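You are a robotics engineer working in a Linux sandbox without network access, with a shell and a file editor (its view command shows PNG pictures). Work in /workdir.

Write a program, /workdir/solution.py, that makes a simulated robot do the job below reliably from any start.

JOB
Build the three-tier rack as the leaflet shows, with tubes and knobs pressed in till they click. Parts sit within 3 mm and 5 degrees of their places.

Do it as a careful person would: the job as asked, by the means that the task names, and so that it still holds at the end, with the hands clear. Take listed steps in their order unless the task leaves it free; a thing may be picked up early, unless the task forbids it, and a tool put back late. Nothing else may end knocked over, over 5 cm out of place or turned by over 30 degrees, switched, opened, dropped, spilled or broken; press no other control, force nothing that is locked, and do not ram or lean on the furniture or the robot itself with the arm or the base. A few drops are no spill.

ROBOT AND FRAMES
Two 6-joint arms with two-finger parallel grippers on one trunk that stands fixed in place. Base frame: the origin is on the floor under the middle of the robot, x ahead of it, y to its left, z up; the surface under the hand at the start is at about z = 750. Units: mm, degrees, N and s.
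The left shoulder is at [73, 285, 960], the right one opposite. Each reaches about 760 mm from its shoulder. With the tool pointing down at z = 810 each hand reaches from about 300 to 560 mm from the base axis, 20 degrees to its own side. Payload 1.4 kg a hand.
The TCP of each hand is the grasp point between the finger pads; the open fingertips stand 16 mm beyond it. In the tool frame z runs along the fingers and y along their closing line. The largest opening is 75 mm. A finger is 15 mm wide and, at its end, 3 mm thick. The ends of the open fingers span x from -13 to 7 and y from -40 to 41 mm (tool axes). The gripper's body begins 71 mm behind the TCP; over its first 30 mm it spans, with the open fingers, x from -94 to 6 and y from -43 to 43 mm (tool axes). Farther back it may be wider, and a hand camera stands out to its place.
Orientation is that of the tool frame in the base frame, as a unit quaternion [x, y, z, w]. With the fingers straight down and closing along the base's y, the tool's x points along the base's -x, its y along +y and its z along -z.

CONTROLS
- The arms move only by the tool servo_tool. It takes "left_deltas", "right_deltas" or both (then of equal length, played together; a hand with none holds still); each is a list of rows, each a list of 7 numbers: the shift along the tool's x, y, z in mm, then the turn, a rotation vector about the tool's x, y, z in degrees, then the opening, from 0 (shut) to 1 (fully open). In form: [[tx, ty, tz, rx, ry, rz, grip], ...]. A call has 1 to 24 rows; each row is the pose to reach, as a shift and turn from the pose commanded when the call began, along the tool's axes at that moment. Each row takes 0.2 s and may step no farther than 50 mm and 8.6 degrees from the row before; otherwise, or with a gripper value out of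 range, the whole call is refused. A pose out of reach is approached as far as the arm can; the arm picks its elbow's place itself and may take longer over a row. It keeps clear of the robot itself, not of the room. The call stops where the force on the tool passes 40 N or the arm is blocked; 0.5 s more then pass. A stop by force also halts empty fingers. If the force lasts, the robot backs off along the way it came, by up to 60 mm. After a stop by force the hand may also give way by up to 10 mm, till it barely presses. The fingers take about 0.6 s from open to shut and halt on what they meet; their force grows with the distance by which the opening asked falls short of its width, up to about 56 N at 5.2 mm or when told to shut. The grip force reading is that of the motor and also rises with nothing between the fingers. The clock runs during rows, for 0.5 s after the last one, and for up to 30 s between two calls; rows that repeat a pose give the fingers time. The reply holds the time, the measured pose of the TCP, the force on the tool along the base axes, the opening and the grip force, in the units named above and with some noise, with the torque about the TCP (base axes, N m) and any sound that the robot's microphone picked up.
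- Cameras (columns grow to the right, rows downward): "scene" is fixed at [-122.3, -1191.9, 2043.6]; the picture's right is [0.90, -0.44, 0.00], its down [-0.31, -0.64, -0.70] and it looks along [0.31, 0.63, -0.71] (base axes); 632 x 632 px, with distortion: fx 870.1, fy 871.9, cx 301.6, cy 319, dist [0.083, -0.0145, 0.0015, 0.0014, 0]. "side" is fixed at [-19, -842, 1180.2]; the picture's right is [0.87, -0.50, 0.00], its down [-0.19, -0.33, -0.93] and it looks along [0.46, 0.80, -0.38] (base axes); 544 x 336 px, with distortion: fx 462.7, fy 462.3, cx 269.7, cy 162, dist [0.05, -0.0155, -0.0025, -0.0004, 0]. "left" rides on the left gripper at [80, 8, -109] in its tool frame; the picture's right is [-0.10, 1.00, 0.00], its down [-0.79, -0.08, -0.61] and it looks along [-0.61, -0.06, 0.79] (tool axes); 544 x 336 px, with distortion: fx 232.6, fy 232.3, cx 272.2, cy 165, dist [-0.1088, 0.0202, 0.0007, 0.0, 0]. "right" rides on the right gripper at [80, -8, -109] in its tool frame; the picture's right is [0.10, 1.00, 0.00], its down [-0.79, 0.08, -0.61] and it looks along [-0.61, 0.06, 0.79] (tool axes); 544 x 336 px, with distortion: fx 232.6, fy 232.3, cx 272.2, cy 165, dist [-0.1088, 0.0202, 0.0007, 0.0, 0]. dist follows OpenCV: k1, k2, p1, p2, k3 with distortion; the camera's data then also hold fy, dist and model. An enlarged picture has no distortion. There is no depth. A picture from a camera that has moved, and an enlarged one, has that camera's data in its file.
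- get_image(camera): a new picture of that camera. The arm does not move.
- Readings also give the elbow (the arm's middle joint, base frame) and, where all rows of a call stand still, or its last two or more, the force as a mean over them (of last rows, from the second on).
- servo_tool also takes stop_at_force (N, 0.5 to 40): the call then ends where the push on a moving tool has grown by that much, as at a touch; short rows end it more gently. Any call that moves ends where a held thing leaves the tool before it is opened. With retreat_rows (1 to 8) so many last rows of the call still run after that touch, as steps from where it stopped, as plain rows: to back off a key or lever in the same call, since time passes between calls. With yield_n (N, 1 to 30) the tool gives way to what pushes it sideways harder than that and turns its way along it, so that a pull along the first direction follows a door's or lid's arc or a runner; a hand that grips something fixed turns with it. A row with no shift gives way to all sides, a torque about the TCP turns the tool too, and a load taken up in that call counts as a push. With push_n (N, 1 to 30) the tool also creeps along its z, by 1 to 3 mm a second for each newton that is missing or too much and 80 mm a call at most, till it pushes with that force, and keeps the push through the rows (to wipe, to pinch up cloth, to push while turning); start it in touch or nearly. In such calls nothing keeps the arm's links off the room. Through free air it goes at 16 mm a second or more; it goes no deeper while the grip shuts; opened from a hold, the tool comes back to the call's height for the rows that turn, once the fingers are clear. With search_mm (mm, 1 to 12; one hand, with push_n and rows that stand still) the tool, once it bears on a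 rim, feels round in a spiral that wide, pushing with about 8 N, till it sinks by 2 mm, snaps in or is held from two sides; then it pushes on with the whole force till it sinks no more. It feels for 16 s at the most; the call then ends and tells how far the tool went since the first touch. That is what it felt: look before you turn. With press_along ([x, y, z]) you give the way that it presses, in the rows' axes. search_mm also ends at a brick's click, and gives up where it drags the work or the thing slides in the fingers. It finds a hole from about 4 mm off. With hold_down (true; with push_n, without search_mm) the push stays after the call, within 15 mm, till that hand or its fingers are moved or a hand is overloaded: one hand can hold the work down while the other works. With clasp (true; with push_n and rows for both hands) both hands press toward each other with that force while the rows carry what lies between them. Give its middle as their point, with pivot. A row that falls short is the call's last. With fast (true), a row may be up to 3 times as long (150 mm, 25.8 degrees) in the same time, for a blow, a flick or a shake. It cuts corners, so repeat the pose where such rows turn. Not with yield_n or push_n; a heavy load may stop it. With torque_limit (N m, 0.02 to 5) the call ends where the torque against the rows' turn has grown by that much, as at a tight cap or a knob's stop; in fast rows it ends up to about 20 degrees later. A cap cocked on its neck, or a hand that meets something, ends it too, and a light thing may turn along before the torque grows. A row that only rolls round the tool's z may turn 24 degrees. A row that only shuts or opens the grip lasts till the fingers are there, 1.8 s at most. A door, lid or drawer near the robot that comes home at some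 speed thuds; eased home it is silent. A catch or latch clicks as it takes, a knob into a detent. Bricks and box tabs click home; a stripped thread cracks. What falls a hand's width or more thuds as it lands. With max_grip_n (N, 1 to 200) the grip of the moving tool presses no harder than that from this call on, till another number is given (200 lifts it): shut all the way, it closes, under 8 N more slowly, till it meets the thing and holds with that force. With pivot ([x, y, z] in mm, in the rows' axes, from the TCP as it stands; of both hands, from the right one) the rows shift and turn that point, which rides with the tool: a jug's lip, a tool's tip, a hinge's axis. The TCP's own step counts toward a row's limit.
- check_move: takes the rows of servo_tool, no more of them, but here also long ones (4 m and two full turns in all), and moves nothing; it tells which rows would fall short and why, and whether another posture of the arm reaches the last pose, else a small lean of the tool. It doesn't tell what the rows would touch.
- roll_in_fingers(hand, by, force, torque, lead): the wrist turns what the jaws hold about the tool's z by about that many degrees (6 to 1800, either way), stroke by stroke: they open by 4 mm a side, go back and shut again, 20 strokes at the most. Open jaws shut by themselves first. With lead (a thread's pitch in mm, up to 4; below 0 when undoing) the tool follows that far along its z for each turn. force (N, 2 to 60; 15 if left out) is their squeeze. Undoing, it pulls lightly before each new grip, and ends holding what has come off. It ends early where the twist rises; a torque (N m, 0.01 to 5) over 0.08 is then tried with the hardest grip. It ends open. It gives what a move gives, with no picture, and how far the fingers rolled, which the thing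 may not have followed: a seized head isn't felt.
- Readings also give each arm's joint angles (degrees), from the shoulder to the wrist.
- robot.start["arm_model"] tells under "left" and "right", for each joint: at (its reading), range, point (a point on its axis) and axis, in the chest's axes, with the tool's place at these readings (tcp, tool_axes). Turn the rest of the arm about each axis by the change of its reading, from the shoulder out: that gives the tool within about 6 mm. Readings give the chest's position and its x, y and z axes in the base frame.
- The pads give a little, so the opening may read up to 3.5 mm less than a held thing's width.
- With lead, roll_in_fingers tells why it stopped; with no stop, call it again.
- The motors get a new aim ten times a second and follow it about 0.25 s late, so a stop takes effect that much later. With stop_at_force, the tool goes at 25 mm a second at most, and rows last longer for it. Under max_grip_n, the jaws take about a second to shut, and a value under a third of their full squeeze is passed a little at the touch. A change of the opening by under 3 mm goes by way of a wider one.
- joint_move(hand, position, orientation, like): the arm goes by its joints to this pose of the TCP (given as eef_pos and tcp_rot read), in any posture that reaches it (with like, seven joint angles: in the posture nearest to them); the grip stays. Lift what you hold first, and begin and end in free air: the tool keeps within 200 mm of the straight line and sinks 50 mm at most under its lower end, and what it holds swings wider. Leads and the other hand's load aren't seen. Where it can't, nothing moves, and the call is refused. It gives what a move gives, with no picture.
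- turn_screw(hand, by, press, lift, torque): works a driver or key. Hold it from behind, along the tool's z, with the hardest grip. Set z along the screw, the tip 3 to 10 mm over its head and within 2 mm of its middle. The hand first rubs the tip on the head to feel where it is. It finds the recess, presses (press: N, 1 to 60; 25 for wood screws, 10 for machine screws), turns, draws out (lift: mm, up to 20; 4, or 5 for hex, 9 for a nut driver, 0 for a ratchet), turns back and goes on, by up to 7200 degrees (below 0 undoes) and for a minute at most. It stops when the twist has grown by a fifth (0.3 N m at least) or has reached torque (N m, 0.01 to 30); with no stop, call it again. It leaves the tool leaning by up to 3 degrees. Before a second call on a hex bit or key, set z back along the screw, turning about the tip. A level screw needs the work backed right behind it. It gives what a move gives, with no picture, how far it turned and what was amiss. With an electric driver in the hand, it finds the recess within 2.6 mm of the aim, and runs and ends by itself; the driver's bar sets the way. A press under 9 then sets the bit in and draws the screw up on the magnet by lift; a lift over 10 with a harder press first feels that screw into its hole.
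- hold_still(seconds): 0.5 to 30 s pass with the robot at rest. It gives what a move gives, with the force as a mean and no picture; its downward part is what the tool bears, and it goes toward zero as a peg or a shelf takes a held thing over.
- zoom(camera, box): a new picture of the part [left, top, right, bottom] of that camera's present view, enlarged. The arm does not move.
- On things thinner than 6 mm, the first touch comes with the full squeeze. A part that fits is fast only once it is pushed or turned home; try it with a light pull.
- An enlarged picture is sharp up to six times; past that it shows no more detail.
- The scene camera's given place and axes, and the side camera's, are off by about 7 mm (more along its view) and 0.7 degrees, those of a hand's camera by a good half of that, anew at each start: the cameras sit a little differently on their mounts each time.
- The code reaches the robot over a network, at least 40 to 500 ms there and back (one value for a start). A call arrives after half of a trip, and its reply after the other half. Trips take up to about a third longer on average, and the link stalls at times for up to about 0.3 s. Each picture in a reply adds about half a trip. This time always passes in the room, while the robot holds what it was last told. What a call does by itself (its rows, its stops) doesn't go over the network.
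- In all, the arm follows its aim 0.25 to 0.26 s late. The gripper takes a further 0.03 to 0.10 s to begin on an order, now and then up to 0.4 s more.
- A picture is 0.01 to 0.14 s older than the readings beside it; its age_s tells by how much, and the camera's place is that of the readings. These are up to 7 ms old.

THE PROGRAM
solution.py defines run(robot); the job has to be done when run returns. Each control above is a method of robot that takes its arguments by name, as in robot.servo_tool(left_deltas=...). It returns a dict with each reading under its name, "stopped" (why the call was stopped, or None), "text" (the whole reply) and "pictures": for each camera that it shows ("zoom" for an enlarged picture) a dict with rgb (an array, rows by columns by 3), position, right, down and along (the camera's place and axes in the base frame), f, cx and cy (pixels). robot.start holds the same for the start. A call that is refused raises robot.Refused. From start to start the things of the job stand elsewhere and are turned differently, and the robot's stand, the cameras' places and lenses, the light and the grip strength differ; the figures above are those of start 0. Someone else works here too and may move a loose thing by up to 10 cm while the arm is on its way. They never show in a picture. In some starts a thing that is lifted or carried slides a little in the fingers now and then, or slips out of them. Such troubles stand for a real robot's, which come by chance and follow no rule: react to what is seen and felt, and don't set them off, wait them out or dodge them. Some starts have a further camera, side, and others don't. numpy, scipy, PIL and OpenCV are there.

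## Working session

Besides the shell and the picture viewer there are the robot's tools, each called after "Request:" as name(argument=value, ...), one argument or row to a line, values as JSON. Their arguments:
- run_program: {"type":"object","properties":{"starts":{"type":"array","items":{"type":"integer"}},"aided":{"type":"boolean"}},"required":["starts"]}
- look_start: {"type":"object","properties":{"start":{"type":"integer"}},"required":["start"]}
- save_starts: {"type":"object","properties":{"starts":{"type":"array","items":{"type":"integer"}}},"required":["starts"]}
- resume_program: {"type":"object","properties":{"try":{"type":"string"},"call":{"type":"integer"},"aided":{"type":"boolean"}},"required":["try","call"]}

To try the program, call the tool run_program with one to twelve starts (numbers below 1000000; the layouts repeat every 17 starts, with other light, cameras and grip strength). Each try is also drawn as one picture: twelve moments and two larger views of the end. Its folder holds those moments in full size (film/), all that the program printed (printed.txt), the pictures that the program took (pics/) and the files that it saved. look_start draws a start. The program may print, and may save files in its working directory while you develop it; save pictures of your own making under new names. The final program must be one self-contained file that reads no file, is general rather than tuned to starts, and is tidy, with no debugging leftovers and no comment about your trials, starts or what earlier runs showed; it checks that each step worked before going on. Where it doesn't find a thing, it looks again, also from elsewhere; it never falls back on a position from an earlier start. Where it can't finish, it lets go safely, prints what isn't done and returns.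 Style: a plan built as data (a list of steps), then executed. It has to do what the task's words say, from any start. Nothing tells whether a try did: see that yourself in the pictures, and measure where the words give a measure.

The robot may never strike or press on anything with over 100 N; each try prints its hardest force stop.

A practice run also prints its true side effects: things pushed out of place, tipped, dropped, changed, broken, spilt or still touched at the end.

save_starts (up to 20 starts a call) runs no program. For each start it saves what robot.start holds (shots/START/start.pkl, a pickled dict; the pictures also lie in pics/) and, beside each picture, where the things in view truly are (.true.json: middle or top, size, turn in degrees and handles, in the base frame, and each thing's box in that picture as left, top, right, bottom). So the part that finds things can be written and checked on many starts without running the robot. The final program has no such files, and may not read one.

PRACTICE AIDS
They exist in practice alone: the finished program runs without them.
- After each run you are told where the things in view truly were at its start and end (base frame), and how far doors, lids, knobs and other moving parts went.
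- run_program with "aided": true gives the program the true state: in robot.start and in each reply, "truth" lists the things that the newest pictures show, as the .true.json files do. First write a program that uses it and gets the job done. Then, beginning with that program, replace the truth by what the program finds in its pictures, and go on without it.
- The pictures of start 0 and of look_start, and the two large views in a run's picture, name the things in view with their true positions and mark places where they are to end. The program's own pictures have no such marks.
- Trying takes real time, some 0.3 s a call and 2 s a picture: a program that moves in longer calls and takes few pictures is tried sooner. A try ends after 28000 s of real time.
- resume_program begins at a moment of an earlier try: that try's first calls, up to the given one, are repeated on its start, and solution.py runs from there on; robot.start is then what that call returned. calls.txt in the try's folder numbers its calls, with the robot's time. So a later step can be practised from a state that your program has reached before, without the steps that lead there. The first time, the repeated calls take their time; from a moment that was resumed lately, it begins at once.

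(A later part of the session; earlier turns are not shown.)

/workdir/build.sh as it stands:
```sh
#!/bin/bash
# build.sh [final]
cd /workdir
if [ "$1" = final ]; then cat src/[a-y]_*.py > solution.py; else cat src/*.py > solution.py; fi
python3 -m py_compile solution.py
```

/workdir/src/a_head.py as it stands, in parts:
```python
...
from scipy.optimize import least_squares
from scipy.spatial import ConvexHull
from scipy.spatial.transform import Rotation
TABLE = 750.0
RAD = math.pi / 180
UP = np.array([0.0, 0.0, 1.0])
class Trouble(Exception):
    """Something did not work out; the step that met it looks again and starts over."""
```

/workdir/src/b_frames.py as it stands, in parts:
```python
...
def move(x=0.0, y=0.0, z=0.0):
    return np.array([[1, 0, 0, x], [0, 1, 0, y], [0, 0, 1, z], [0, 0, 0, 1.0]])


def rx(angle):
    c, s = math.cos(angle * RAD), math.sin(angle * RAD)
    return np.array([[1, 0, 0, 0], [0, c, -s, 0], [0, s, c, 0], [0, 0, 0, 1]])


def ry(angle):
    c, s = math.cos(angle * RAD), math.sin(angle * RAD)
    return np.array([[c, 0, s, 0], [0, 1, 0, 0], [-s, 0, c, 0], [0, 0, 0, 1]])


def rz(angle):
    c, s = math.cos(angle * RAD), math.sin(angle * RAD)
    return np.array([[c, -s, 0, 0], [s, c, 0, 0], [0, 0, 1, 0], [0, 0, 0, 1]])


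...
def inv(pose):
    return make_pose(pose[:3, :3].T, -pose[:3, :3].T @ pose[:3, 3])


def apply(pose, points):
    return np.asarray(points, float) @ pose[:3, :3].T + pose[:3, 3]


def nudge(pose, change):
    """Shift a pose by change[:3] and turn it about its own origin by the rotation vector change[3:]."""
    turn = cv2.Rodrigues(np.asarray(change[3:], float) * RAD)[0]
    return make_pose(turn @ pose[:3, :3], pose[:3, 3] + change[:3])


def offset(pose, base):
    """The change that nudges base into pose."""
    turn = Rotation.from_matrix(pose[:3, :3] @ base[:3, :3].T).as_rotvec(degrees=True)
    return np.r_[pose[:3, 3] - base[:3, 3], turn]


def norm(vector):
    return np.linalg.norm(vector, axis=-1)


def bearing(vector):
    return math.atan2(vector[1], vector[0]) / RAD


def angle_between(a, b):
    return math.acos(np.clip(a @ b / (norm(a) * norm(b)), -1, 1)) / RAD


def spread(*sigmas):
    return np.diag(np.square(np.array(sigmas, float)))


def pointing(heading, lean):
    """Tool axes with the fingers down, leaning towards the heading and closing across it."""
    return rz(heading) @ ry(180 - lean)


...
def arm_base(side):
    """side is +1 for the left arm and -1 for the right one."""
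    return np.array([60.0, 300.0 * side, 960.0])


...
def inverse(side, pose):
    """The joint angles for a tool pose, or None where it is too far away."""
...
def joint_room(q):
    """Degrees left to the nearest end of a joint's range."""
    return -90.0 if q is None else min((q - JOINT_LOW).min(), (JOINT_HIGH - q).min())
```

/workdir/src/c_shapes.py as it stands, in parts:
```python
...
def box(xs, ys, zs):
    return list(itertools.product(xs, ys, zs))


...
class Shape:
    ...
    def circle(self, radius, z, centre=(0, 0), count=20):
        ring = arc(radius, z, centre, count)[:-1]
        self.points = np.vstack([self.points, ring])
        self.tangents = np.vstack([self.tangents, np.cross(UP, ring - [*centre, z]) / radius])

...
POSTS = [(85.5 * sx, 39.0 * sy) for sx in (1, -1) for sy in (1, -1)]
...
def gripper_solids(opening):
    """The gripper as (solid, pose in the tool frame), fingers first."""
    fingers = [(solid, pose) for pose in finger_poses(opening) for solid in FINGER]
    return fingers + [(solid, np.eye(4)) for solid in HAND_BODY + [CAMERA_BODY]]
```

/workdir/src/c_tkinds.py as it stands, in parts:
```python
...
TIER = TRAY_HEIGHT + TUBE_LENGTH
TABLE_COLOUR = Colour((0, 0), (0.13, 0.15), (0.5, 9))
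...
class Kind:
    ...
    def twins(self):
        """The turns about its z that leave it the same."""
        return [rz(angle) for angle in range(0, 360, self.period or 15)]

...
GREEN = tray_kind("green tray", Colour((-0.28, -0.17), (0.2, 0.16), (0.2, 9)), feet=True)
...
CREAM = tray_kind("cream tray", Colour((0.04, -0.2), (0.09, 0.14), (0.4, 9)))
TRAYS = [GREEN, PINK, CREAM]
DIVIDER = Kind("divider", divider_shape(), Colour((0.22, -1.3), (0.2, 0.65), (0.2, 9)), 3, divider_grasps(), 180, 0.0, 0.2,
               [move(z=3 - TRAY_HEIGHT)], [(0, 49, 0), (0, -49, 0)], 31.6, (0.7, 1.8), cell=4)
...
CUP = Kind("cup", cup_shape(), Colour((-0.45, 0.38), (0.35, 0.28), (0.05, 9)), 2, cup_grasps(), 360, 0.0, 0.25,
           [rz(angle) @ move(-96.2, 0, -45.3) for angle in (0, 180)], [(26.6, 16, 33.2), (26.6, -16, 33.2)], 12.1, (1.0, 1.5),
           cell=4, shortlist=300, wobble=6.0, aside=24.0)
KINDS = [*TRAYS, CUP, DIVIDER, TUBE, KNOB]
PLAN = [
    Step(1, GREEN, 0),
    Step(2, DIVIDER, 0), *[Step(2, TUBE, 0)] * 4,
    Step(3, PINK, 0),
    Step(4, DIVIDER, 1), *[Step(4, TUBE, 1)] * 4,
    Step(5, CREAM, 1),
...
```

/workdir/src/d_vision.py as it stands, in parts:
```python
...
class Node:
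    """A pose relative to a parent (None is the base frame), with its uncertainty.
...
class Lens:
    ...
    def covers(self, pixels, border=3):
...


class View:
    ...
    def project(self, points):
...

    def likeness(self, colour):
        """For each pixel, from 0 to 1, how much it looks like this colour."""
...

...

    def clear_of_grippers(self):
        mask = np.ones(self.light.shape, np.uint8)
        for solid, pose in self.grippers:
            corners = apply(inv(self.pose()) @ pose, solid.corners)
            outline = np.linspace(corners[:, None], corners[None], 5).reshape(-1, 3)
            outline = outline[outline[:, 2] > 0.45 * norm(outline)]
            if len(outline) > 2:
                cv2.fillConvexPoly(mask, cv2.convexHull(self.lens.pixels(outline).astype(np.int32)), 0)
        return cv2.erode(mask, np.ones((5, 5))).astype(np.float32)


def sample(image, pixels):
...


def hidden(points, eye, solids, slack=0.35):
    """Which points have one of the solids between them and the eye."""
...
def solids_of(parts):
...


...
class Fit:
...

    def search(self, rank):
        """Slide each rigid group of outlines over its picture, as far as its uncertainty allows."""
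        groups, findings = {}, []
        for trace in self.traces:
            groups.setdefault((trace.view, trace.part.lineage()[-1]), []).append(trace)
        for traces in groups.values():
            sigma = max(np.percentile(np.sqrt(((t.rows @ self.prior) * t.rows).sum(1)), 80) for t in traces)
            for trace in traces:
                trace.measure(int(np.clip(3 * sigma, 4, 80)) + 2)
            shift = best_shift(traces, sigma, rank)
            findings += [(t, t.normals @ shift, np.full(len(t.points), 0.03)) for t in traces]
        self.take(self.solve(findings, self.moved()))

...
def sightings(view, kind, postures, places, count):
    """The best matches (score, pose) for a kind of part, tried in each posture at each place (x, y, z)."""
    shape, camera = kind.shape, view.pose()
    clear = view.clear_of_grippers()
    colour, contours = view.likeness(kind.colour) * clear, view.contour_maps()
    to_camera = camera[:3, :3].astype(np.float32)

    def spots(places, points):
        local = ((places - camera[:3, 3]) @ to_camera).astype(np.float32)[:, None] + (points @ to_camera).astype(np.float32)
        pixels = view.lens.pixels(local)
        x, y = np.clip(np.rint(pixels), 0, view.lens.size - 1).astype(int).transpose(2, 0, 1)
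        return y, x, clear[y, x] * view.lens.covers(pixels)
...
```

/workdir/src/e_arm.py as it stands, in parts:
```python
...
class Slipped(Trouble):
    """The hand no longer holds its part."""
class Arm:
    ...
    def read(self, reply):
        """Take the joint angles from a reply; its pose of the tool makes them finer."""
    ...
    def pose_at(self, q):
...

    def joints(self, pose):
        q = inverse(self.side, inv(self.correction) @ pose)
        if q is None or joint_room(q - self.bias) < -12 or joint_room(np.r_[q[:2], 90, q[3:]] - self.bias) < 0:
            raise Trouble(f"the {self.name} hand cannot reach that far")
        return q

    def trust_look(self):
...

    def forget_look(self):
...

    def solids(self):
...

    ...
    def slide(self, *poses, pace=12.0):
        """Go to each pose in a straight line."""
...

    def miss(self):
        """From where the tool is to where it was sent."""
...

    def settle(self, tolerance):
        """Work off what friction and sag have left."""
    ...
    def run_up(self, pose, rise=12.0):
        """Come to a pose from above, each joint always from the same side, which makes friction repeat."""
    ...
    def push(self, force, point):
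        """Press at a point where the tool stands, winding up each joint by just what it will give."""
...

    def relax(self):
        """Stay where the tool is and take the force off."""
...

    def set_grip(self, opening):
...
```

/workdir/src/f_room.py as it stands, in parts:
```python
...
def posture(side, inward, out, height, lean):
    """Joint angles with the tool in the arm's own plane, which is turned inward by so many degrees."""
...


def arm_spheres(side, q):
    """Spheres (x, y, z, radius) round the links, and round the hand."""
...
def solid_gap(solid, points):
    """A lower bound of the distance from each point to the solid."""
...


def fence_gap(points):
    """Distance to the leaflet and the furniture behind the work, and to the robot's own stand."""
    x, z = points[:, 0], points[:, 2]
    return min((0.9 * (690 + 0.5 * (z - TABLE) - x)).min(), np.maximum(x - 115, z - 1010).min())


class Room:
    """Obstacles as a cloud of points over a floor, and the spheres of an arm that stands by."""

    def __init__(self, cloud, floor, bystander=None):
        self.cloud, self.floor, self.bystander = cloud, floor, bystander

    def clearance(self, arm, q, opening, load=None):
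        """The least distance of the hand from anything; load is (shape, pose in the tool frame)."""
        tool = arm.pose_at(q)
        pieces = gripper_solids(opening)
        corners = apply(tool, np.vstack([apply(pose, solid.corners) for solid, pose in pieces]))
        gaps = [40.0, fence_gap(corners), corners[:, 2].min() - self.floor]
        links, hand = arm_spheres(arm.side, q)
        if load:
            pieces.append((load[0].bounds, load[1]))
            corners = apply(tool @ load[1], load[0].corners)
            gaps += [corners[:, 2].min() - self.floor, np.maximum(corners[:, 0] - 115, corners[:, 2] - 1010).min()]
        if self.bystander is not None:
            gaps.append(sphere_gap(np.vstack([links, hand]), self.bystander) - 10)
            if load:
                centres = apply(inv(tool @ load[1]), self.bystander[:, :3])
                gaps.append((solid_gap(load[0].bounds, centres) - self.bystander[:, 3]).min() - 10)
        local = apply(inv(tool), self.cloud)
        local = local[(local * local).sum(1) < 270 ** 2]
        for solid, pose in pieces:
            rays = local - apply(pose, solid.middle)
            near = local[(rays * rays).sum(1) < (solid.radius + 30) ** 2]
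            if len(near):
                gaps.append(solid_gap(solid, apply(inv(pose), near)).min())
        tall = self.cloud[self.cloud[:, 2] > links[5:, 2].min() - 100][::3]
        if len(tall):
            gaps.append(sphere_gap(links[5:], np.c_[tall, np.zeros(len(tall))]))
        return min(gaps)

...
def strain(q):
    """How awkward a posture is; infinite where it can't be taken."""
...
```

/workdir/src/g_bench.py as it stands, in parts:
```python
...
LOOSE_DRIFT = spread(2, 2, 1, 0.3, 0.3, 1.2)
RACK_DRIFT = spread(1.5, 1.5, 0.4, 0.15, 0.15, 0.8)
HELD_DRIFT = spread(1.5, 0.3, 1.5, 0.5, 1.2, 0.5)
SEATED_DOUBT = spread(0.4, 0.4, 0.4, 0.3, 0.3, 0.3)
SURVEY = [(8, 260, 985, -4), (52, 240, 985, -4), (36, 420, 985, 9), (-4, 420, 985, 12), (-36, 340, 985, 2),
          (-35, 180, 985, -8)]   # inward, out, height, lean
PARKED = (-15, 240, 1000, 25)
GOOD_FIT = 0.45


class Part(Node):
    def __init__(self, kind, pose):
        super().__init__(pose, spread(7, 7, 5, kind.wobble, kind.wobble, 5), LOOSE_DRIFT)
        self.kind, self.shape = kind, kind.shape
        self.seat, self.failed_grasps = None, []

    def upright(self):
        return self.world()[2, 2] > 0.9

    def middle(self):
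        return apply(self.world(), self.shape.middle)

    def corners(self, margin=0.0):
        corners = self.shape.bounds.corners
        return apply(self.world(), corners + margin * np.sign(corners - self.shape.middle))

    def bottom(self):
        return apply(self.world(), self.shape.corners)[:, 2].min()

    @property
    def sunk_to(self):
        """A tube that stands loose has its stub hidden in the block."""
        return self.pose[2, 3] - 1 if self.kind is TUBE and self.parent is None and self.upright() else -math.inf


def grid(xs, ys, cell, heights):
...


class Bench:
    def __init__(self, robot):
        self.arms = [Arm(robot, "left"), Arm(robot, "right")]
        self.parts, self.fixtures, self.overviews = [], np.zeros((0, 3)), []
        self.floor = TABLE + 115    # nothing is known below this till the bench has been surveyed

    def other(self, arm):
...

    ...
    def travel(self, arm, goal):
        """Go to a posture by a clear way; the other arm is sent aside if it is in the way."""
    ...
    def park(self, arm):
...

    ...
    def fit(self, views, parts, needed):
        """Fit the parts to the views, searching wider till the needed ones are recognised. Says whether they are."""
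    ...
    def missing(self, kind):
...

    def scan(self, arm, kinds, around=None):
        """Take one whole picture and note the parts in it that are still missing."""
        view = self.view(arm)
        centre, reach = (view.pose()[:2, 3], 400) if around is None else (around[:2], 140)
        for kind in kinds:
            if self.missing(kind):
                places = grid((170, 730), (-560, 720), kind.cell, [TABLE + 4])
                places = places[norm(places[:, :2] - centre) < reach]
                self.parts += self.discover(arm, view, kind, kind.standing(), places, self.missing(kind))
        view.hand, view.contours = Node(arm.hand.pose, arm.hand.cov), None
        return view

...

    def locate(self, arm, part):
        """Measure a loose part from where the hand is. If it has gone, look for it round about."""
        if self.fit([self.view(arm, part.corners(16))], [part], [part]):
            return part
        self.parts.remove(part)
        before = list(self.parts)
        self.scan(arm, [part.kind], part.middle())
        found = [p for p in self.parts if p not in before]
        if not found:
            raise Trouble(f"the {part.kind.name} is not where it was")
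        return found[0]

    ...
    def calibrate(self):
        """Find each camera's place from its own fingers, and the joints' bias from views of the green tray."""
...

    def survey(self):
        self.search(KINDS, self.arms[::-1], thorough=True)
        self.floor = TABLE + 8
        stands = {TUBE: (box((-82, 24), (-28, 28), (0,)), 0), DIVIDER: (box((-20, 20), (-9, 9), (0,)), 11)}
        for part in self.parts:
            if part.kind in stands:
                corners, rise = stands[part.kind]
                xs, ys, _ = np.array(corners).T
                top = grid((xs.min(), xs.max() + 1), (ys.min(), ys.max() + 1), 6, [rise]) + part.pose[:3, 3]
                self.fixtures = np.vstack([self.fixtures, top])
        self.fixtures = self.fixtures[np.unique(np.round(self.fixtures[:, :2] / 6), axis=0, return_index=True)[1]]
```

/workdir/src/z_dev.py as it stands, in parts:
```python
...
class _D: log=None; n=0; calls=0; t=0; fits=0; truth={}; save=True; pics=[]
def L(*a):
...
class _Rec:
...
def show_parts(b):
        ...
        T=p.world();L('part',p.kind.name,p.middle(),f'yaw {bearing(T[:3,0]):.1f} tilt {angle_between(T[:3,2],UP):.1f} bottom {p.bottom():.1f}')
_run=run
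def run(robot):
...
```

View /workdir/v/m.png

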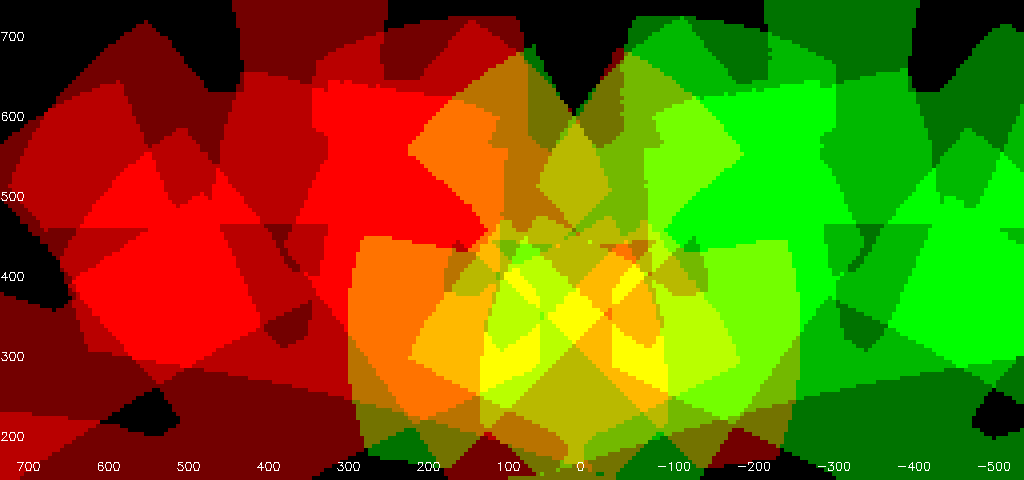

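```bash
cd /workdir && python3 - <<'E'
p='/workdir/src/g_bench.py';s=open(p).read()
s=s.replace('''        self.parts, self.fixtures, self.overviews = [], np.zeros((0, 3)), []
''','''        self.parts, self.fixtures, self.space = [], np.zeros((0, 3)), None
''')
a=s.index('    def search(');b=s.index('    def locate(')
s=s[:a]+'''    def tour(self, arms, turn=0):
        """Take each arm through the survey postures, turned by so many degrees; yields the arm at each."""
        for arm in arms:
            for inward, *rest in SURVEY:
                self.travel(arm, posture(arm.side, inward + turn, *rest))
                yield arm
            self.park(arm)

    def search(self, kinds, turns=(0, -14, 14)):
        """Look about till nothing of these kinds is missing."""
        for turn in turns:
            stops = self.tour(self.arms, turn)
            while any(self.missing(kind) for kind in kinds) and (arm := next(stops, None)):
                self.scan(arm, kinds)

'''+s[b:]
a=s.index('    def survey(')
s=s[:a]+'''    def survey(self):
        """Find all parts, what they stand in, and the bare table."""
        views = [self.scan(arm, KINDS) for arm in self.tour(self.arms[::-1])]
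        self.search(KINDS, turns=(-14,))
        self.floor = TABLE + 55
        self.note_stands()
        self.map_table(views)

    def note_stands(self):
        """The tubes stand in a block and each divider in a holder."""
        stands = {TUBE: ((-82, 25), (-28, 29), 0), DIVIDER: ((-20, 21), (-9, 10), 11)}
        tops = [grid(*stands[part.kind][:2], 6, stands[part.kind][2]) + part.pose[:3, 3]
                for part in self.parts if part.kind in stands]
        tops = np.vstack([self.fixtures, *tops])
        self.fixtures = tops[np.unique(np.round(tops[:, :2] / 6), axis=0, return_index=True)[1]]

    def map_table(self, views):
        """For each point of the table, the distance to the nearest one that is not bare or just under a loose part."""
        points = grid(*BENCH, MAP_CELL, TABLE)
        votes = np.zeros(len(points))
        for view in views:
            pixels = view.project(points)
            clear = view.clear_of([(part.shape.bounds, part.world()) for part in self.parts] + view.grippers)
            verdict = sample(clear * (2 * view.likeness(TABLE_COLOUR) - 1), pixels[None].astype(np.float32))[0]
            votes += verdict * view.lens.covers(pixels) * (norm(points[:, :2] - view.pose()[:2, 3]) < 400)
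        for part in self.parts:
            if part.bottom() < TABLE + 5 and part.kind in (GREEN, CUP, KNOB):
                votes += 0.3 * (solid_gap(part.shape.bounds, apply(inv(part.world()), points)) < 45)
        bare = cv2.medianBlur((votes > 0.2).astype(np.uint8).reshape(-1, len(range(*BENCH[0], MAP_CELL))), 5)
        self.space = MAP_CELL * cv2.distanceTransform(np.pad(bare, 1), cv2.DIST_L2, 5)[1:-1, 1:-1]

    def bare_around(self, points):
        """How far the bare table extends round each of these points."""
        cells = np.rint((points[..., :2] - [BENCH[0][0], BENCH[1][0]]) / MAP_CELL).astype(int)
        columns, rows = np.moveaxis(np.clip(cells, 0, np.array(self.space.shape[::-1]) - 1), -1, 0)
        return self.space[rows, columns]


'''
s=s.replace("grid((170, 730), (-560, 720), kind.cell, [TABLE + 4])","grid(*BENCH, kind.cell, TABLE + 4)")
s=s.replace("GOOD_FIT = 0.45\n","BENCH, MAP_CELL = ((160, 730), (-560, 720)), 5\nGOOD_FIT = 0.45\n")
s=s.replace('''        view.hand, view.contours = Node(arm.hand.pose, arm.hand.cov), None
''','''        view.hand, view.contours = Node(arm.hand.pose, arm.hand.cov), None
''')
s=s.replace('''        super().__init__(pose, spread(7, 7, 5, kind.wobble, kind.wobble, 5), LOOSE_DRIFT)
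        self.kind, self.shape = kind, kind.shape
        self.seat, self.failed_grasps = None, []
''','''        self.kind, self.shape, self.failed_grasps = kind, kind.shape, []
        self.set_loose(pose)

    def set_loose(self, pose):
        self.pose, self.parent, self.seat = pose, None, None
        self.cov, self.drift = spread(7, 7, 5, self.kind.wobble, self.kind.wobble, 5), LOOSE_DRIFT

    def set_held(self, hand, pose):
        """In the fingers it can slide and turn about the grasp point."""
        lever = np.eye(6)
        lever[:3, 3:] = np.cross(np.eye(3), pose[:3, 3]).T * RAD
        self.pose, self.parent, self.seat = pose, hand, None
        self.drift = lever @ HELD_DRIFT @ lever.T
        self.cov = 3 * self.drift

    def set_seated(self, goal):
        self.pose, self.parent, self.seat = goal.pose, goal.tray, goal
        self.cov, self.drift = SEATED_DOUBT, 0.0
''')
s=s.replace("class Part(Node):\n","class Part(Node):\n    \"\"\"A part that is loose, held by a hand, or seated on a tray.\"\"\"\n\n")
open(p,'w').write(s)

p='/workdir/src/d_vision.py';s=open(p).read()
s=s.replace('''    def clear_of_grippers(self):
        mask = np.ones(self.light.shape, np.uint8)
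        for solid, pose in self.grippers:
''','''    def clear_of(self, solids):
        """1 for the pixels that show none of these solids, else 0."""
        mask = np.ones(self.light.shape, np.uint8)
        for solid, pose in solids:
''').replace("view.clear_of_grippers()","view.clear_of(view.grippers)")
open(p,'w').write(s)

p='/workdir/src/e_arm.py';s=open(p).read()
s=s.replace('''    def joints(self, pose):
        q = inverse(self.side, inv(self.correction) @ pose)
        if q is None or joint_room(q - self.bias) < -12 or joint_room(np.r_[q[:2], 90, q[3:]] - self.bias) < 0:
''','''    def reach(self, pose):
        return inverse(self.side, inv(self.correction) @ pose)

    def joints(self, pose):
        q = self.reach(pose)
        if q is None or joint_room(q - self.bias) < 0:
''')
open(p,'w').write(s)

p='/workdir/src/c_tkinds.py';s=open(p).read()
s=s.replace("self.period or 15)]","self.period or 20)]")
open(p,'w').write(s)

p='/workdir/src/f_room.py';s=open(p).read()
s=s.replace('''    def __init__(self, cloud, floor, bystander=None):
        self.cloud, self.floor, self.bystander = cloud, floor, bystander
''','''    def __init__(self, cloud, floor, bystander=None, leaflet=690.0):
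        self.cloud, self.floor, self.bystander, self.leaflet = cloud, floor, bystander, leaflet
''')
a=s.index('def fence_gap');b=s.index('class Room')
s=s[:a]+s[b:]
s=s.replace('''    def clearance(self, arm''','''    def bounds_gap(self, points):
        """Distance to the floor, to the leaflet that leans back behind the work, and to the robot's own stand."""
        x, z = points[:, 0], points[:, 2]
        return min((z - self.floor).min(), 0.9 * (self.leaflet + 0.5 * (z - TABLE) - x).min(), np.maximum(x - 115, z - 1010).min())

    def clearance(self, arm''')
s=s.replace("gaps = [40.0, fence_gap(corners), corners[:, 2].min() - self.floor]","gaps = [40.0, self.bounds_gap(corners)]")
s=s.replace('''            corners = apply(tool @ load[1], load[0].corners)
            gaps += [corners[:, 2].min() - self.floor, np.maximum(corners[:, 0] - 115, corners[:, 2] - 1010).min()]
''','''            gaps.append(self.bounds_gap(apply(tool @ load[1], load[0].corners)))
''')
open(p,'w').write(s)
E
cat > src/h_plan.py <<'E'
# ---------------------------------------------------------------- choosing grasps, places and viewpoints

HOVER = 65.0        # height from which a part is measured, and to which it is lifted
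APPROACH = 25.0     # gap at which a part arrives over its seat

Option = namedtuple("Option", "cost part arm grasp goal")


class Goal(namedtuple("Goal", "pose tray")):
    """Where a part is to go: a pose in the frame of a tray, or on the bare table if there is no tray."""

    def world(self):
        return self.tray.world() @ self.pose if self.tray else self.pose

    def over(self, kind, gap, aside=0.0):
        """The pose of a part whose entry points are this far over their place."""
        return self.world() @ move(-aside, 0, kind.depth + gap)


def excess(value, limit, unit):
    return (np.maximum(value - limit, 0) / unit) ** 2


def cheapest(choices, surcharge):
    """The best of (cost, ...) choices once a surcharge is added, which is only worked out for the promising ones."""
    best = (math.inf,)
    for cost, *rest in sorted(choices, key=lambda choice: choice[0]):
        if cost >= best[0]:
            break
        cost += surcharge(*rest)
        if cost < best[0]:
            best = (cost, *rest)
    return best if best[0] < math.inf else None


def remembered(function):
    """Spare a function of (arm, tool pose, numbers) from working the same case twice."""
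    results = {}

    def recall(arm, tool, *numbers):
        key = (arm, np.rint(tool * 50).astype(int).tobytes(), numbers)
        if key not in results:
            results[key] = function(arm, tool, *numbers)
        return results[key]
    return recall


class Planner:
    """Weighs the ways to move one part by how strained the arm is and how crowded the hand."""

    def __init__(self, part, cloud):
        self.part, self.room = part, Room(cloud, TABLE + 8, leaflet=750)
        self.effort, self.crowding = remembered(self.effort), remembered(self.crowding)

    def effort(self, arm, tool, rise):
        low = strain(arm.reach(tool))
        return low if low == math.inf else max(low, strain(arm.reach(move(z=rise) @ tool))) + excess(tool[0, 3], 600, 60)

    def crowding(self, arm, tool, rise, opening):
        gap = math.inf
        for height in (0, rise / 3, rise):
            gap = min(gap, self.room.clearance(arm, arm.reach(move(z=height) @ tool), opening))
            if gap < 1.5:
                return math.inf
        return excess(14, gap, 5)

    def best(self, arms, grasps, start, goals):
        """The best option from a start (None if the part is in hand) to one of the goals, or None."""
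        ends = [(goal, goal.world(), self.part.kind.depth + APPROACH if goal.tray else HOVER) for goal in goals]
        choices = []
        for arm, grasp in itertools.product(arms, grasps):
            cost = grasp.cost + 1.5 * sum(np.allclose(grasp.pose[:3, 1], axis) for axis in self.part.failed_grasps)
            cost += 0 if start is None else self.effort(arm, start @ grasp.pose, HOVER)
            if cost < math.inf:
                choices += [(cost + self.effort(arm, pose @ grasp.pose, rise), arm, grasp, goal, pose, rise)
                            for goal, pose, rise in ends]

        def surcharge(arm, grasp, _, pose, rise):
            cost = 0 if start is None else self.crowding(arm, start @ grasp.pose, HOVER, grasp.opening)
            return cost if cost == math.inf else cost + self.crowding(arm, pose @ grasp.pose, rise, grasp.opening)

        best = cheapest(choices, surcharge)
        return best and Option(best[0], self.part, *best[1:4])


def rack_cloud(site):
    """Points all over the rack as it will stand."""
    trays = [apply(site @ move(z=tier * TIER), tray.shape.cloud) for tier, tray in enumerate(TRAYS)]
    pegs = [apply(site @ move(z=tier * TIER) @ seat, kind.shape.cloud)
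            for tier, kind in enumerate((TUBE, TUBE, KNOB)) for seat in kind.seats]
    return np.vstack(trays + pegs)


def choose_site(bench, tray):
    """The place for the green tray: on bare table, within reach of both hands and away from the other parts."""
    sites = [move(*place) @ rz(yaw) for place in grid((250, 441), (-150, 221), 10, TABLE + GREEN.stand)
             for yaw in range(0, 180, 15)]
    sites = np.array([tray.world()] + sites)
    posts, outline = (np.einsum("sij,pj->spi", sites, np.c_[points, np.zeros(len(points)), np.ones(len(points))])
                      for points in (POSTS, list(itertools.product(np.linspace(-90, 90, 9), (-48, 0, 48)))))
    bare = bench.bare_around(outline).min(1)
    cost = excess(28, bare, 8) + 50 * (bare < 14) + 1.0 * (np.arange(len(sites)) > 0)
    for arm, unit in zip(bench.arms, (50, 28)):
        cost += excess(norm(posts[..., :2] - arm_base(arm.side)[:2]).max(1), 460, unit)
    for part in bench.parts:
        if part is not tray:
            rays = apply(part.world(), part.shape.corners[::max(1, len(part.shape.corners) // 30)]) - sites[:, None, :3, 3]
            local = np.einsum("spi,sij->spj", rays, sites[:, :3, :2])
            gap = norm(np.maximum(np.abs(local) - [97, 55], 0)).min(1)
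            cost += np.minimum(excess(60, gap, 25), 1.5) if part.kind in (CUP, KNOB) else excess(70, gap, 22)
    return sites[cost.argmin()]


def free_places(bench, part, cloud):
    """Places on the bare table with room for a part, well apart from each other, the roomiest first."""
    places = grid((230, 621), (-450, 600), 15, TABLE)
    size = norm(part.shape.corners[:, :2] - part.shape.middle[:2]).max()
    places = places[bench.bare_around(places) > size + 8]
    gaps = KDTree(cloud[:, :2]).query(places[:, :2])[0] - size
    chosen = []
    for i in np.argsort(-np.minimum(gaps, 90) + np.abs(places[:, 0] - 400) / 10):
        if gaps[i] > 20 and all(norm(places[i] - place) > 45 for place in chosen):
            chosen.append(places[i])
    return chosen


def viewpoint(bench, watcher, worker, postures, points, screens):
    """A posture from which the watcher sees these points across the worker's own line of sight."""
    target, eye = points.mean(0), (worker.hand.pose @ worker.mount)[:3, 3]
    heading = bearing(target - arm_base(watcher.side))
    room = bench.room()
    room.bystander = np.vstack([spheres for q in postures for spheres in arm_spheres(worker.side, q)])
    screens = screens + worker.solids()
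    choices = []
    for turn, lean, distance, aside in itertools.product(range(-60, 61, 20), (10, 22, 34, 46, 58), (220, 260, 300, 350, 410),
                                                         (0, -22, 22)):
        axes, sight = pointing(heading + turn, lean), (watcher.mount @ rx(20) @ ry(aside))[:3, 2]
        q = watcher.reach(move(*(target - apply(axes, watcher.mount[:3, 3] + distance * sight))) @ axes)
        if strain(q) < 4:
            ray = apply(axes, sight)
            across = angle_between(ray * [1, 1, 0], (target - eye) * [1, 1, 0])
            choices.append((0.5 * strain(q) + distance / 80 + ((across - 90) / 35) ** 2 + abs(aside) / 60
                            + ((angle_between(ray, -UP) - 52) / 16) ** 2 + norm(q - watcher.aim) / 150, q))

    def surcharge(q):
        if room.clearance(watcher, q, watcher.opening) < 25:
            return math.inf
        tool = watcher.pose_at(q)
        own = [(solid, tool @ pose) for solid, pose in gripper_solids(watcher.opening)[:5]]
        unseen = ~watcher.lens.covers(watcher.lens.pixels(apply(inv(tool @ watcher.mount), points)), 12)
        return 8 * (unseen | hidden(points, (tool @ watcher.mount)[:3, 3], screens + own, -3)).mean()

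    best = cheapest(choices, surcharge)
    if best is None:
        raise Trouble(f"the {watcher.name} hand finds no place to watch from")
    return best[1]


E
cat > src/i_job.py <<'E'
# ---------------------------------------------------------------- handling the parts

ATTEMPTS = 8
PRESS_FORCES = (7, 11, 15, 19, 24, 29)


class Builder(Bench):
    def __init__(self, robot):
        super().__init__(robot)
        self.site, self.trays = None, []
        self.grasp = None       # by which the part in hand was taken

    def loose(self, kind):
        return [part for part in self.parts if part.kind is kind and part.seat is None and part.parent is None]

    def holder(self):
        return next((arm for arm in self.arms if arm.held), None)

    # ---- deciding

    def seats(self, step):
        """For each free seat of this step the goals that fill it; the farthest from the right arm comes first."""
        if step.kind is GREEN:
            return [[Goal(self.site @ twin, None) for twin in GREEN.twins()]]
        tray = self.trays[step.tier]
        taken = [part.pose[:3, 3] for part in self.parts if part.parent is tray]
        free = [seat for seat in step.kind.seats if all(norm(seat[:3, 3] - place) > 10 for place in taken)]
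        free.sort(key=lambda seat: -norm((tray.world() @ seat)[:2, 3] - arm_base(-1)[:2]))
        return [[Goal(seat @ twin, tray) for twin in step.kind.twins()] for seat in free]

    def choose(self, kind, seats):
        """The part and grasp with which to fill a seat, or else with which to put a part where it is handier."""
        if not self.loose(kind):
            self.search([kind])
        if not self.loose(kind):
            raise Trouble(f"no {kind.name} is to be seen")
        distance = {part: norm(part.middle() - self.site[:3, 3]) for part in self.loose(kind)}
        planners = [Planner(part, self.room([part]).cloud) for part in sorted(distance, key=distance.get)[:4]]
        for goals in seats:
            options = [planner.best(self.arms, kind.grasps, planner.part.world(), goals) for planner in planners]
            if any(options):
                return min(filter(None, options), key=lambda option: option.cost + distance[option.part] / 100)
        for planner in planners:
            option = self.detour(planner, self.arms, kind.grasps, planner.part.world(), planner, sum(seats, []))
            if option:
                return option
        raise Trouble(f"there is no way to take a {kind.name} to its place")

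    def detour(self, first, arms, grasps, start, second, goals):
        """The best way to a free place on the table from which the second planner can go on to the goals."""
        kind, options = first.part.kind, []
        for place in free_places(self, first.part, np.vstack([first.room.cloud, second.room.cloud])):
            for angle in range(0, kind.period or 1, 30):
                rest = move(*place) @ move(z=kind.stand) @ rz(angle)
                onward = second.best(self.arms, kind.grasps, rest, goals)
                option = onward and first.best(arms, grasps, start, [Goal(rest @ twin, None) for twin in kind.twins()])
                if option:
                    options.append(option._replace(cost=option.cost + onward.cost))
            if len(options) >= (12 if kind.period else 3):
                break
        return min(options, key=lambda option: option.cost, default=None)

    def onward(self, arm, seats):
        """Where the part in hand can go as it is held."""
        part = arm.held
        planner, grasps = Planner(part, self.room([part]).cloud), [self.grasp._replace(pose=inv(part.pose))]
        option = next(filter(None, (planner.best([arm], grasps, None, goals) for goals in seats)), None)
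        option = option or self.detour(planner, [arm], grasps, None, planner, sum(seats, []))
        if option is None:
            raise Trouble(f"there is nowhere to put the {part.kind.name}")
        return option.goal

    # ---- taking and letting go

    def pick(self, option):
        """Measure the part from above and take it. Says whether it was still where the option assumed."""
        arm, part, grasp = option.arm, option.part, option.grasp
        expected = part.world()
        arm.forget_look()
        self.travel(arm, arm.joints(move(z=HOVER) @ expected @ grasp.pose))
        arm.set_grip(grasp.opening)
        if self.locate(arm, part) is not part:
            return False
        change = offset(part.world() @ grasp.pose, expected @ grasp.pose)
        if norm(change[:3]) > 12 or norm(change[3:]) > 7:
            return False
        arm.trust_look()
        tool = part.world() @ grasp.pose
        arm.slide(move(z=HOVER - 15) @ tool, tool)
        arm.settle(1.5)
        arm.set_grip(0)
        if not 0.35 * grasp.width < arm.opening < grasp.width + 2.5:
            part.failed_grasps.append(grasp.pose[:3, 1])
            arm.set_grip(grasp.opening)
            raise Trouble(f"the fingers did not close on the {part.kind.name}")
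        slip = offset(inv(tool) @ arm.hand.pose, np.eye(4)) * [1, 0, 1, 0, 1, 0]
        part.set_held(arm.hand, inv(grasp.pose @ nudge(np.eye(4), slip)))
        arm.held, self.grasp = part, grasp
        arm.relax()
        arm.slide(move(z=HOVER) @ arm.hand.pose)
        self.check_hold(arm)
        return True

    def check_hold(self, arm):
        if arm.opening < 0.35 * self.grasp.width:
            raise Slipped(f"the {arm.held.kind.name} slipped out of the fingers")

    def let_go(self, arm):
        arm.relax()
        part, arm.held = arm.held, None
        part.set_loose(part.world())
        arm.set_grip(self.grasp.opening)

    def rise(self, arm, height):
        """Go straight up by this much, or as far as the arm can."""
        start = arm.pose_at(arm.aim)
        for z in np.arange(height, 0, -5):
            q = arm.reach(move(z=z) @ start)
            if q is not None and joint_room(q - arm.bias) > 1:
                return arm.slide(move(z=z) @ start)

    def set_down(self, arm, goal):
        """Stand the part in hand on the table, and measure it there."""
        part = arm.held

        def tool(height):
            return move(z=height) @ goal.pose @ inv(part.pose)

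        arm.forget_look()
        self.travel(arm, arm.joints(tool(HOVER)))
        self.check_hold(arm)
        self.fit([self.view(arm, part.corners(12))], [part], [part])
        arm.slide(tool(HOVER - 15), tool(12))
        arm.settle(1.5)
        arm.slide(tool(-4), pace=4)
        self.let_go(arm)
        self.rise(arm, HOVER)
        return self.locate(arm, part)

    # ---- putting a part into its seat

    def watch(self, arms, part, goal):
        """Measure a part against its seat. Gives how far each entry point is from where it has to end."""
        kind, tray = part.kind, goal.tray
        pegs = [p for p in self.parts if p.parent is tray and p.kind is TUBE and kind in TRAYS]
        frame = np.vstack([part.corners(10), apply(goal.world(), kind.entry[:, None] + box(*[(-28, 28)] * 3)).reshape(-1, 3)])
        if not self.fit([self.view(arm, frame) for arm in arms], [part, tray, *pegs], [part, *(pegs or [tray])]):
            raise Trouble(f"the {kind.name} and its seat are not both to be seen")
        for arm in self.arms:
            arm.trust_look()
        return apply(inv(goal.world()) @ part.world(), kind.entry) - kind.entry

    def insert(self, arm, goal):
        part, kind, watcher = arm.held, arm.held.kind, self.other(arm)

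        def tool(gap, aside=0.0):
            return goal.over(kind, gap, aside) @ inv(part.pose)

        arm.forget_look()
        self.travel(arm, arm.joints(tool(APPROACH, 1.8 * kind.aside)))
        self.check_hold(arm)
        points = np.vstack([apply(goal.over(kind, gap), kind.entry) for gap in (0, 6, 14, 25)])
        screens = solids_of(p for p in self.parts if p not in (part, goal.tray) and not (kind in TRAYS and p.seat))
        watcher.forget_look()
        self.travel(watcher, viewpoint(self, watcher, arm, [arm.q, arm.joints(tool(-kind.depth))], points, screens))
        self.watch(self.arms, part, goal)
        for _ in range(4):
            self.line_up(arm, goal, tool)
            arm.heard = False
            arm.slide(tool(-7), pace=3)
            if self.watch([watcher], part, goal)[:, 2].max() < kind.depth - 2.5:
                break
            arm.slide(tool(6), pace=5)
        else:
            raise Trouble(f"the {kind.name} does not go in")
        (self.press_home if kind.clicks else self.lower_home)(arm, goal, tool)
        self.let_go(arm)
        self.rise(arm, 45)
        part.set_seated(goal)
        self.verify(part, goal)

    def line_up(self, arm, goal, tool):
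        """Bring the entry points just over their place, correcting by sight."""
        part, kind = arm.held, arm.held.kind
        for tries in range(5):
            arm.run_up(tool(4, kind.aside))
            error = self.watch(self.arms, part, goal)[:, :2] + [kind.aside, 0]
            if (np.abs(error) < (0.8 + 0.15 * tries) * kind.leeway).all():
                break
        if kind.aside:
            arm.slide(tool(4, -2), pace=4)

    def press_home(self, arm, goal, tool):
        part = arm.held
        arm.slide(tool(-part.kind.depth), pace=4)
        for force in PRESS_FORCES:
            if arm.heard:
                break
            arm.push(-force * goal.world()[:3, 2], apply(part.world(), part.kind.entry[0]))
        arm.relax()
        if not arm.heard:
            raise Trouble(f"the {part.kind.name} did not click")

    def lower_home(self, arm, goal, tool):
        part = arm.held
        for _ in range(3):
            arm.slide(tool(-part.kind.depth - 2), pace=4)
            height = self.watch(self.arms, part, goal)[:, 2].max()
            if height < 1.5:
                return
        if height > 5:
            raise Trouble(f"the {part.kind.name} does not go all the way in")

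    def verify(self, part, goal):
        """Measure a part that has been let go. If it is not in its place it counts as loose."""
        part.cov = spread(1.5, 1.5, 1.5, 1.5, 1.5, 1.5)
        try:
            self.watch(self.arms, part, goal)
            change = offset(part.pose, goal.pose)
            if not part.kind.clicks and (norm(change[:3]) > 2.5 or norm(change[3:]) > 4.5):
                raise Trouble(f"the {part.kind.name} does not sit in its place")
        except Trouble:
            if not part.kind.clicks:
                part.set_loose(part.world())
                raise

    # ---- the steps

    def attempt(self, action, *arguments):
        """Repeat an action till it reports that it is done, backing off after any trouble."""
        for _ in range(ATTEMPTS):
            try:
                if action(*arguments):
                    return
            except Trouble as trouble:
                print("Starting over:", trouble)
                self.back_off(isinstance(trouble, Slipped))
        raise Trouble("it failed again and again")

    def back_off(self, slipped):
        arm = self.holder()
        if arm and (slipped or arm.opening < 0.35 * self.grasp.width):
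            self.parts.remove(arm.held)
            arm.held = None
            arm.set_grip(self.grasp.opening)
        for arm in self.arms:
            load = arm.held and (arm.held.shape, arm.held.pose)
            if self.room([arm.held]).clearance(arm, arm.q, arm.opening, load) < 8:
                arm.relax()
                self.rise(arm, 55)

    def clear_site(self):
        """Move one cup or knob that the rack would cover or shut in. Says whether there was none."""
        rack = rack_cloud(self.site)
        for part in [p for p in self.parts if p.kind in (CUP, KNOB)]:
            cloud = self.room([part]).cloud
            now, later = Planner(part, cloud), Planner(part, np.vstack([rack, self.fixtures]))
            arm = self.holder()
            if arm is None:
                near = KDTree(rack[:, :2]).query(apply(part.world(), part.shape.cloud)[:, :2])[0].min() < 22
                lift = later.best(self.arms, part.kind.grasps, None, [Goal(part.world(), None)])
                if lift and lift.cost < 4 and not near:
                    continue
                way = self.arms, part.kind.grasps, part.world()
            elif arm.held is part:
                way = [arm], [self.grasp._replace(pose=inv(part.pose))], None
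            else:
                continue
            top = Part(CREAM, self.site @ move(z=2 * TIER))
            goals = [Goal(seat @ twin, top) for seat in part.kind.seats[:2] for twin in part.kind.twins()]
            option = self.detour(now, *way, Planner(part, np.vstack([self.fixtures, rack[norm(rack - top.middle()) > 0]])), goals)
            if option:
                if arm or self.pick(option):
                    self.set_down(option.arm, option.goal)
                return False
        return True

    def fill_seat(self, step):
        """Take one part one move closer to a seat of this step. Says whether it is now seated."""
        seats, arm = self.seats(step), self.holder()
        if step.kind is GREEN and not arm and self.found_rack():
            return True
        if arm:
            goal = self.onward(arm, seats)
        else:
            option = self.choose(step.kind, seats)
            if not self.pick(option):
                return False
            arm, goal = option.arm, option.goal
        part = arm.held
        if goal.tray is None:
            self.set_down(arm, goal)
            return False
        self.insert(arm, goal)
        if step.kind in TRAYS:
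            self.trays.append(part)
        return True

    def found_rack(self):
        """Make the green tray the foot of the rack if it stands level at the site."""
        for tray in self.loose(GREEN):
            pose = tray.world()
            turn = min(angle_between(pose[:3, 0], sign * self.site[:3, 0]) for sign in (1, -1))
            if norm(pose[:3, 3] - self.site[:3, 3]) < 14 and turn < 8 and angle_between(pose[:3, 2], UP) < 2:
                tray.seat, tray.drift = Goal(pose, None), RACK_DRIFT
                self.site, self.trays = pose, [tray]
        return bool(self.trays)

    def prepare(self):
        self.calibrate()
        self.survey()
        self.site = choose_site(self, self.loose(GREEN)[0])
        self.attempt(self.clear_site)

    def finish(self):
        for arm in self.arms:
            self.park(arm)


def run(robot):
    builder = Builder(robot)
    builder.prepare()
    for step in PLAN:
        builder.attempt(builder.fill_seat, step)
    builder.finish()
E
rm src/h_job.py; sed -i 's/from scipy.spatial import ConvexHull/from scipy.spatial import ConvexHull, KDTree/' src/a_head.py
python3 - <<'E'
p='/workdir/src/z_dev.py';s=open(p).read()
a=s.index('_run=run')
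s=s[:a]+'''def _wrap(cls,name,after=None,before=None):
    f=getattr(cls,name)
    def g(s,*a,**k):
        if before:before(s,*a,**k)
        r=f(s,*a,**k)
        if after:after(s,r,*a,**k)
        return r
    setattr(cls,name,g)
def _tool(T):
    return f'{T[:3,3]} hd {bearing(-T[:3,0]+T[:3,2]*1e-3):.0f} lean {angle_between(T[:3,2],-UP):.0f}'
def _opt(o):
    return f'{o.part.kind.name} at {o.part.middle()} {o.arm.name} cost {o.cost:.1f} pick {_tool(o.part.world()@o.grasp.pose)} place {_tool(o.goal.world()@o.grasp.pose)} {"seat" if o.goal.tray else "TABLE"}'
_wrap(Builder,'pick',lambda s,r,o:L('picked',r,f'open {o.arm.opening:.1f}'),lambda s,o:L('PICK',_opt(o)))
_wrap(Builder,'watch',lambda s,r,arms,p,g:L('watch',len(arms),str(r).replace('\\n',''),'rot',offset(inv(g.world())@p.world(),np.eye(4))[3:],'miss',(s.holder() or arms[0]).miss()[:3]))
_wrap(Arm,'push',lambda s,r,f,p:L('push',f,s.hand.pose[:3,3],s.heard))
_wrap(Arm,'set_grip',lambda s,r,o:L('grip',s.name,o,f'{s.opening:.1f}','miss',s.miss()))
_wrap(Bench,'travel',lambda s,r,a,q:L('travel',a.name,_tool(a.hand.pose),'miss',a.miss()[:3]))
def _surveyed(s,r):
    show_parts(s);L('missing',{k.name:s.missing(k) for k in KINDS if s.missing(k)})
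_wrap(Bench,'survey',_surveyed)
def draw_map(s,name):
    im=cv2.cvtColor((60+np.clip(s.space,0,40)*2+80*(s.space>0)).astype(np.uint8),cv2.COLOR_GRAY2BGR);im=cv2.resize(im,None,fx=3,fy=3,interpolation=0)
    for c,col in [(s.fixtures,(0,120,200)),(rack_cloud(s.site)[::5],(255,0,0))]+[(apply(p.world(),p.shape.cloud),(0,0,255)) for p in s.parts]:
        for u in ((c[:,:2]-[BENCH[0][0],BENCH[1][0]])*3/MAP_CELL+1).astype(int):cv2.circle(im,tuple(u),0,col)
    cv2.imwrite(name,im.transpose(1,0,2)[::-1,::-1])
class _P(_pk.Pickler):
    def persistent_id(s,o):
        if isinstance(o,Kind):return 'K'+o.name
        if isinstance(o,Shape):return 'S'+[k.name for k in KINDS if k.shape is o][0]
        if isinstance(o,_Rec):return 'R'
        if isinstance(o,type) and o.__module__==__name__:return 'C'+o.__name__
class _U(_pk.Unpickler):
    def persistent_load(s,i):
        if i=='R':return s.robot
        if i[0]=='C':return globals()[i[1:]]
        k=[k for k in KINDS if k.name==i[1:]][0];return k if i[0]=='K' else k.shape
def load_state(path,robot=None):
    u=_U(open(path,'rb'));u.robot=robot;return u.load()
def _save(s,n):
    _P(open(f'state_{_D.calls:04d}.pkl','wb')).dump((n,_D.calls,s))
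_attempt=Builder.attempt
def _att(s,action,*a):
    def act(*a):
        _save(s,_D.n);t=_tm.process_time()
        try:return action(*a)
        except Trouble as e:L('TROUBLE',repr(e),'|'.join(f.name for f in _tb.extract_tb(e.__traceback__)[1:] if f.name not in('g','f')));raise
    if not a:draw_map(s,'map.png');L('site',s.site[:3,3],bearing(s.site[:3,0]))
    else:L('======== STEP',_D.n,a[0].kind.name,a[0].tier)
    _attempt(s,act,*a)
    _D.n=_D.n+1 if a else 0
    if _D.n>=_D.stop:raise SystemExit
Builder.attempt=_att
_run=run
def run(robot):
    t=_tm.process_time();R=_Rec(robot);_D.n=-1
    cfg={};exec(open('/workdir/dev.cfg').read(),cfg);_D.stop=cfg.get('stop',99)
    try:
        if robot.start['time_s']>0:
            import glob
            best=None
            for path in cfg['resume']:
                st=load_state(path,R)
                d=sum(norm(np.delete(np.array(robot.start[a.name+'_joint angles']),2)-a.reading) for a in st[2].arms) if 'left_joint angles' in robot.start else 0
                if best is None or d<best[0]:best=(d,st,path)
            _D.n,_D.calls,b=best[1];L('resume',best[2],best[0])
            if _D.n<0:b.attempt(b.clear_site)
            for step in PLAN[_D.n:]:b.attempt(b.fill_seat,step)
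            b.finish()
        else:_run(R)
    except SystemExit:pass
    except Exception:L(_tb.format_exc());print(_tb.format_exc()[-400:])
    import resource;print(f'step {_D.n} calls {_D.calls} sim {_D.t:.0f}s cpu {_tm.process_time()-t:.0f}s mem {resource.getrusage(0).ru_maxrss//1024}')
'''
open(p,'w').write(s)
E
echo "stop=3" > dev.cfg; ./build.sh && python3 -c "import solution"
```

```text
(no output)
```

```bash
cd /workdir && python3 - <<'E'
p='/workdir/src/i_job.py';s=open(p).read()
s=s.replace("option = self.detour(now, *way, Planner(part, np.vstack([self.fixtures, rack[norm(rack - top.middle()) > 0]])), goals)","option = self.detour(now, *way, later, goals)")
open(p,'w').write(s)
E
./build.sh
```

```text
(no output)
```

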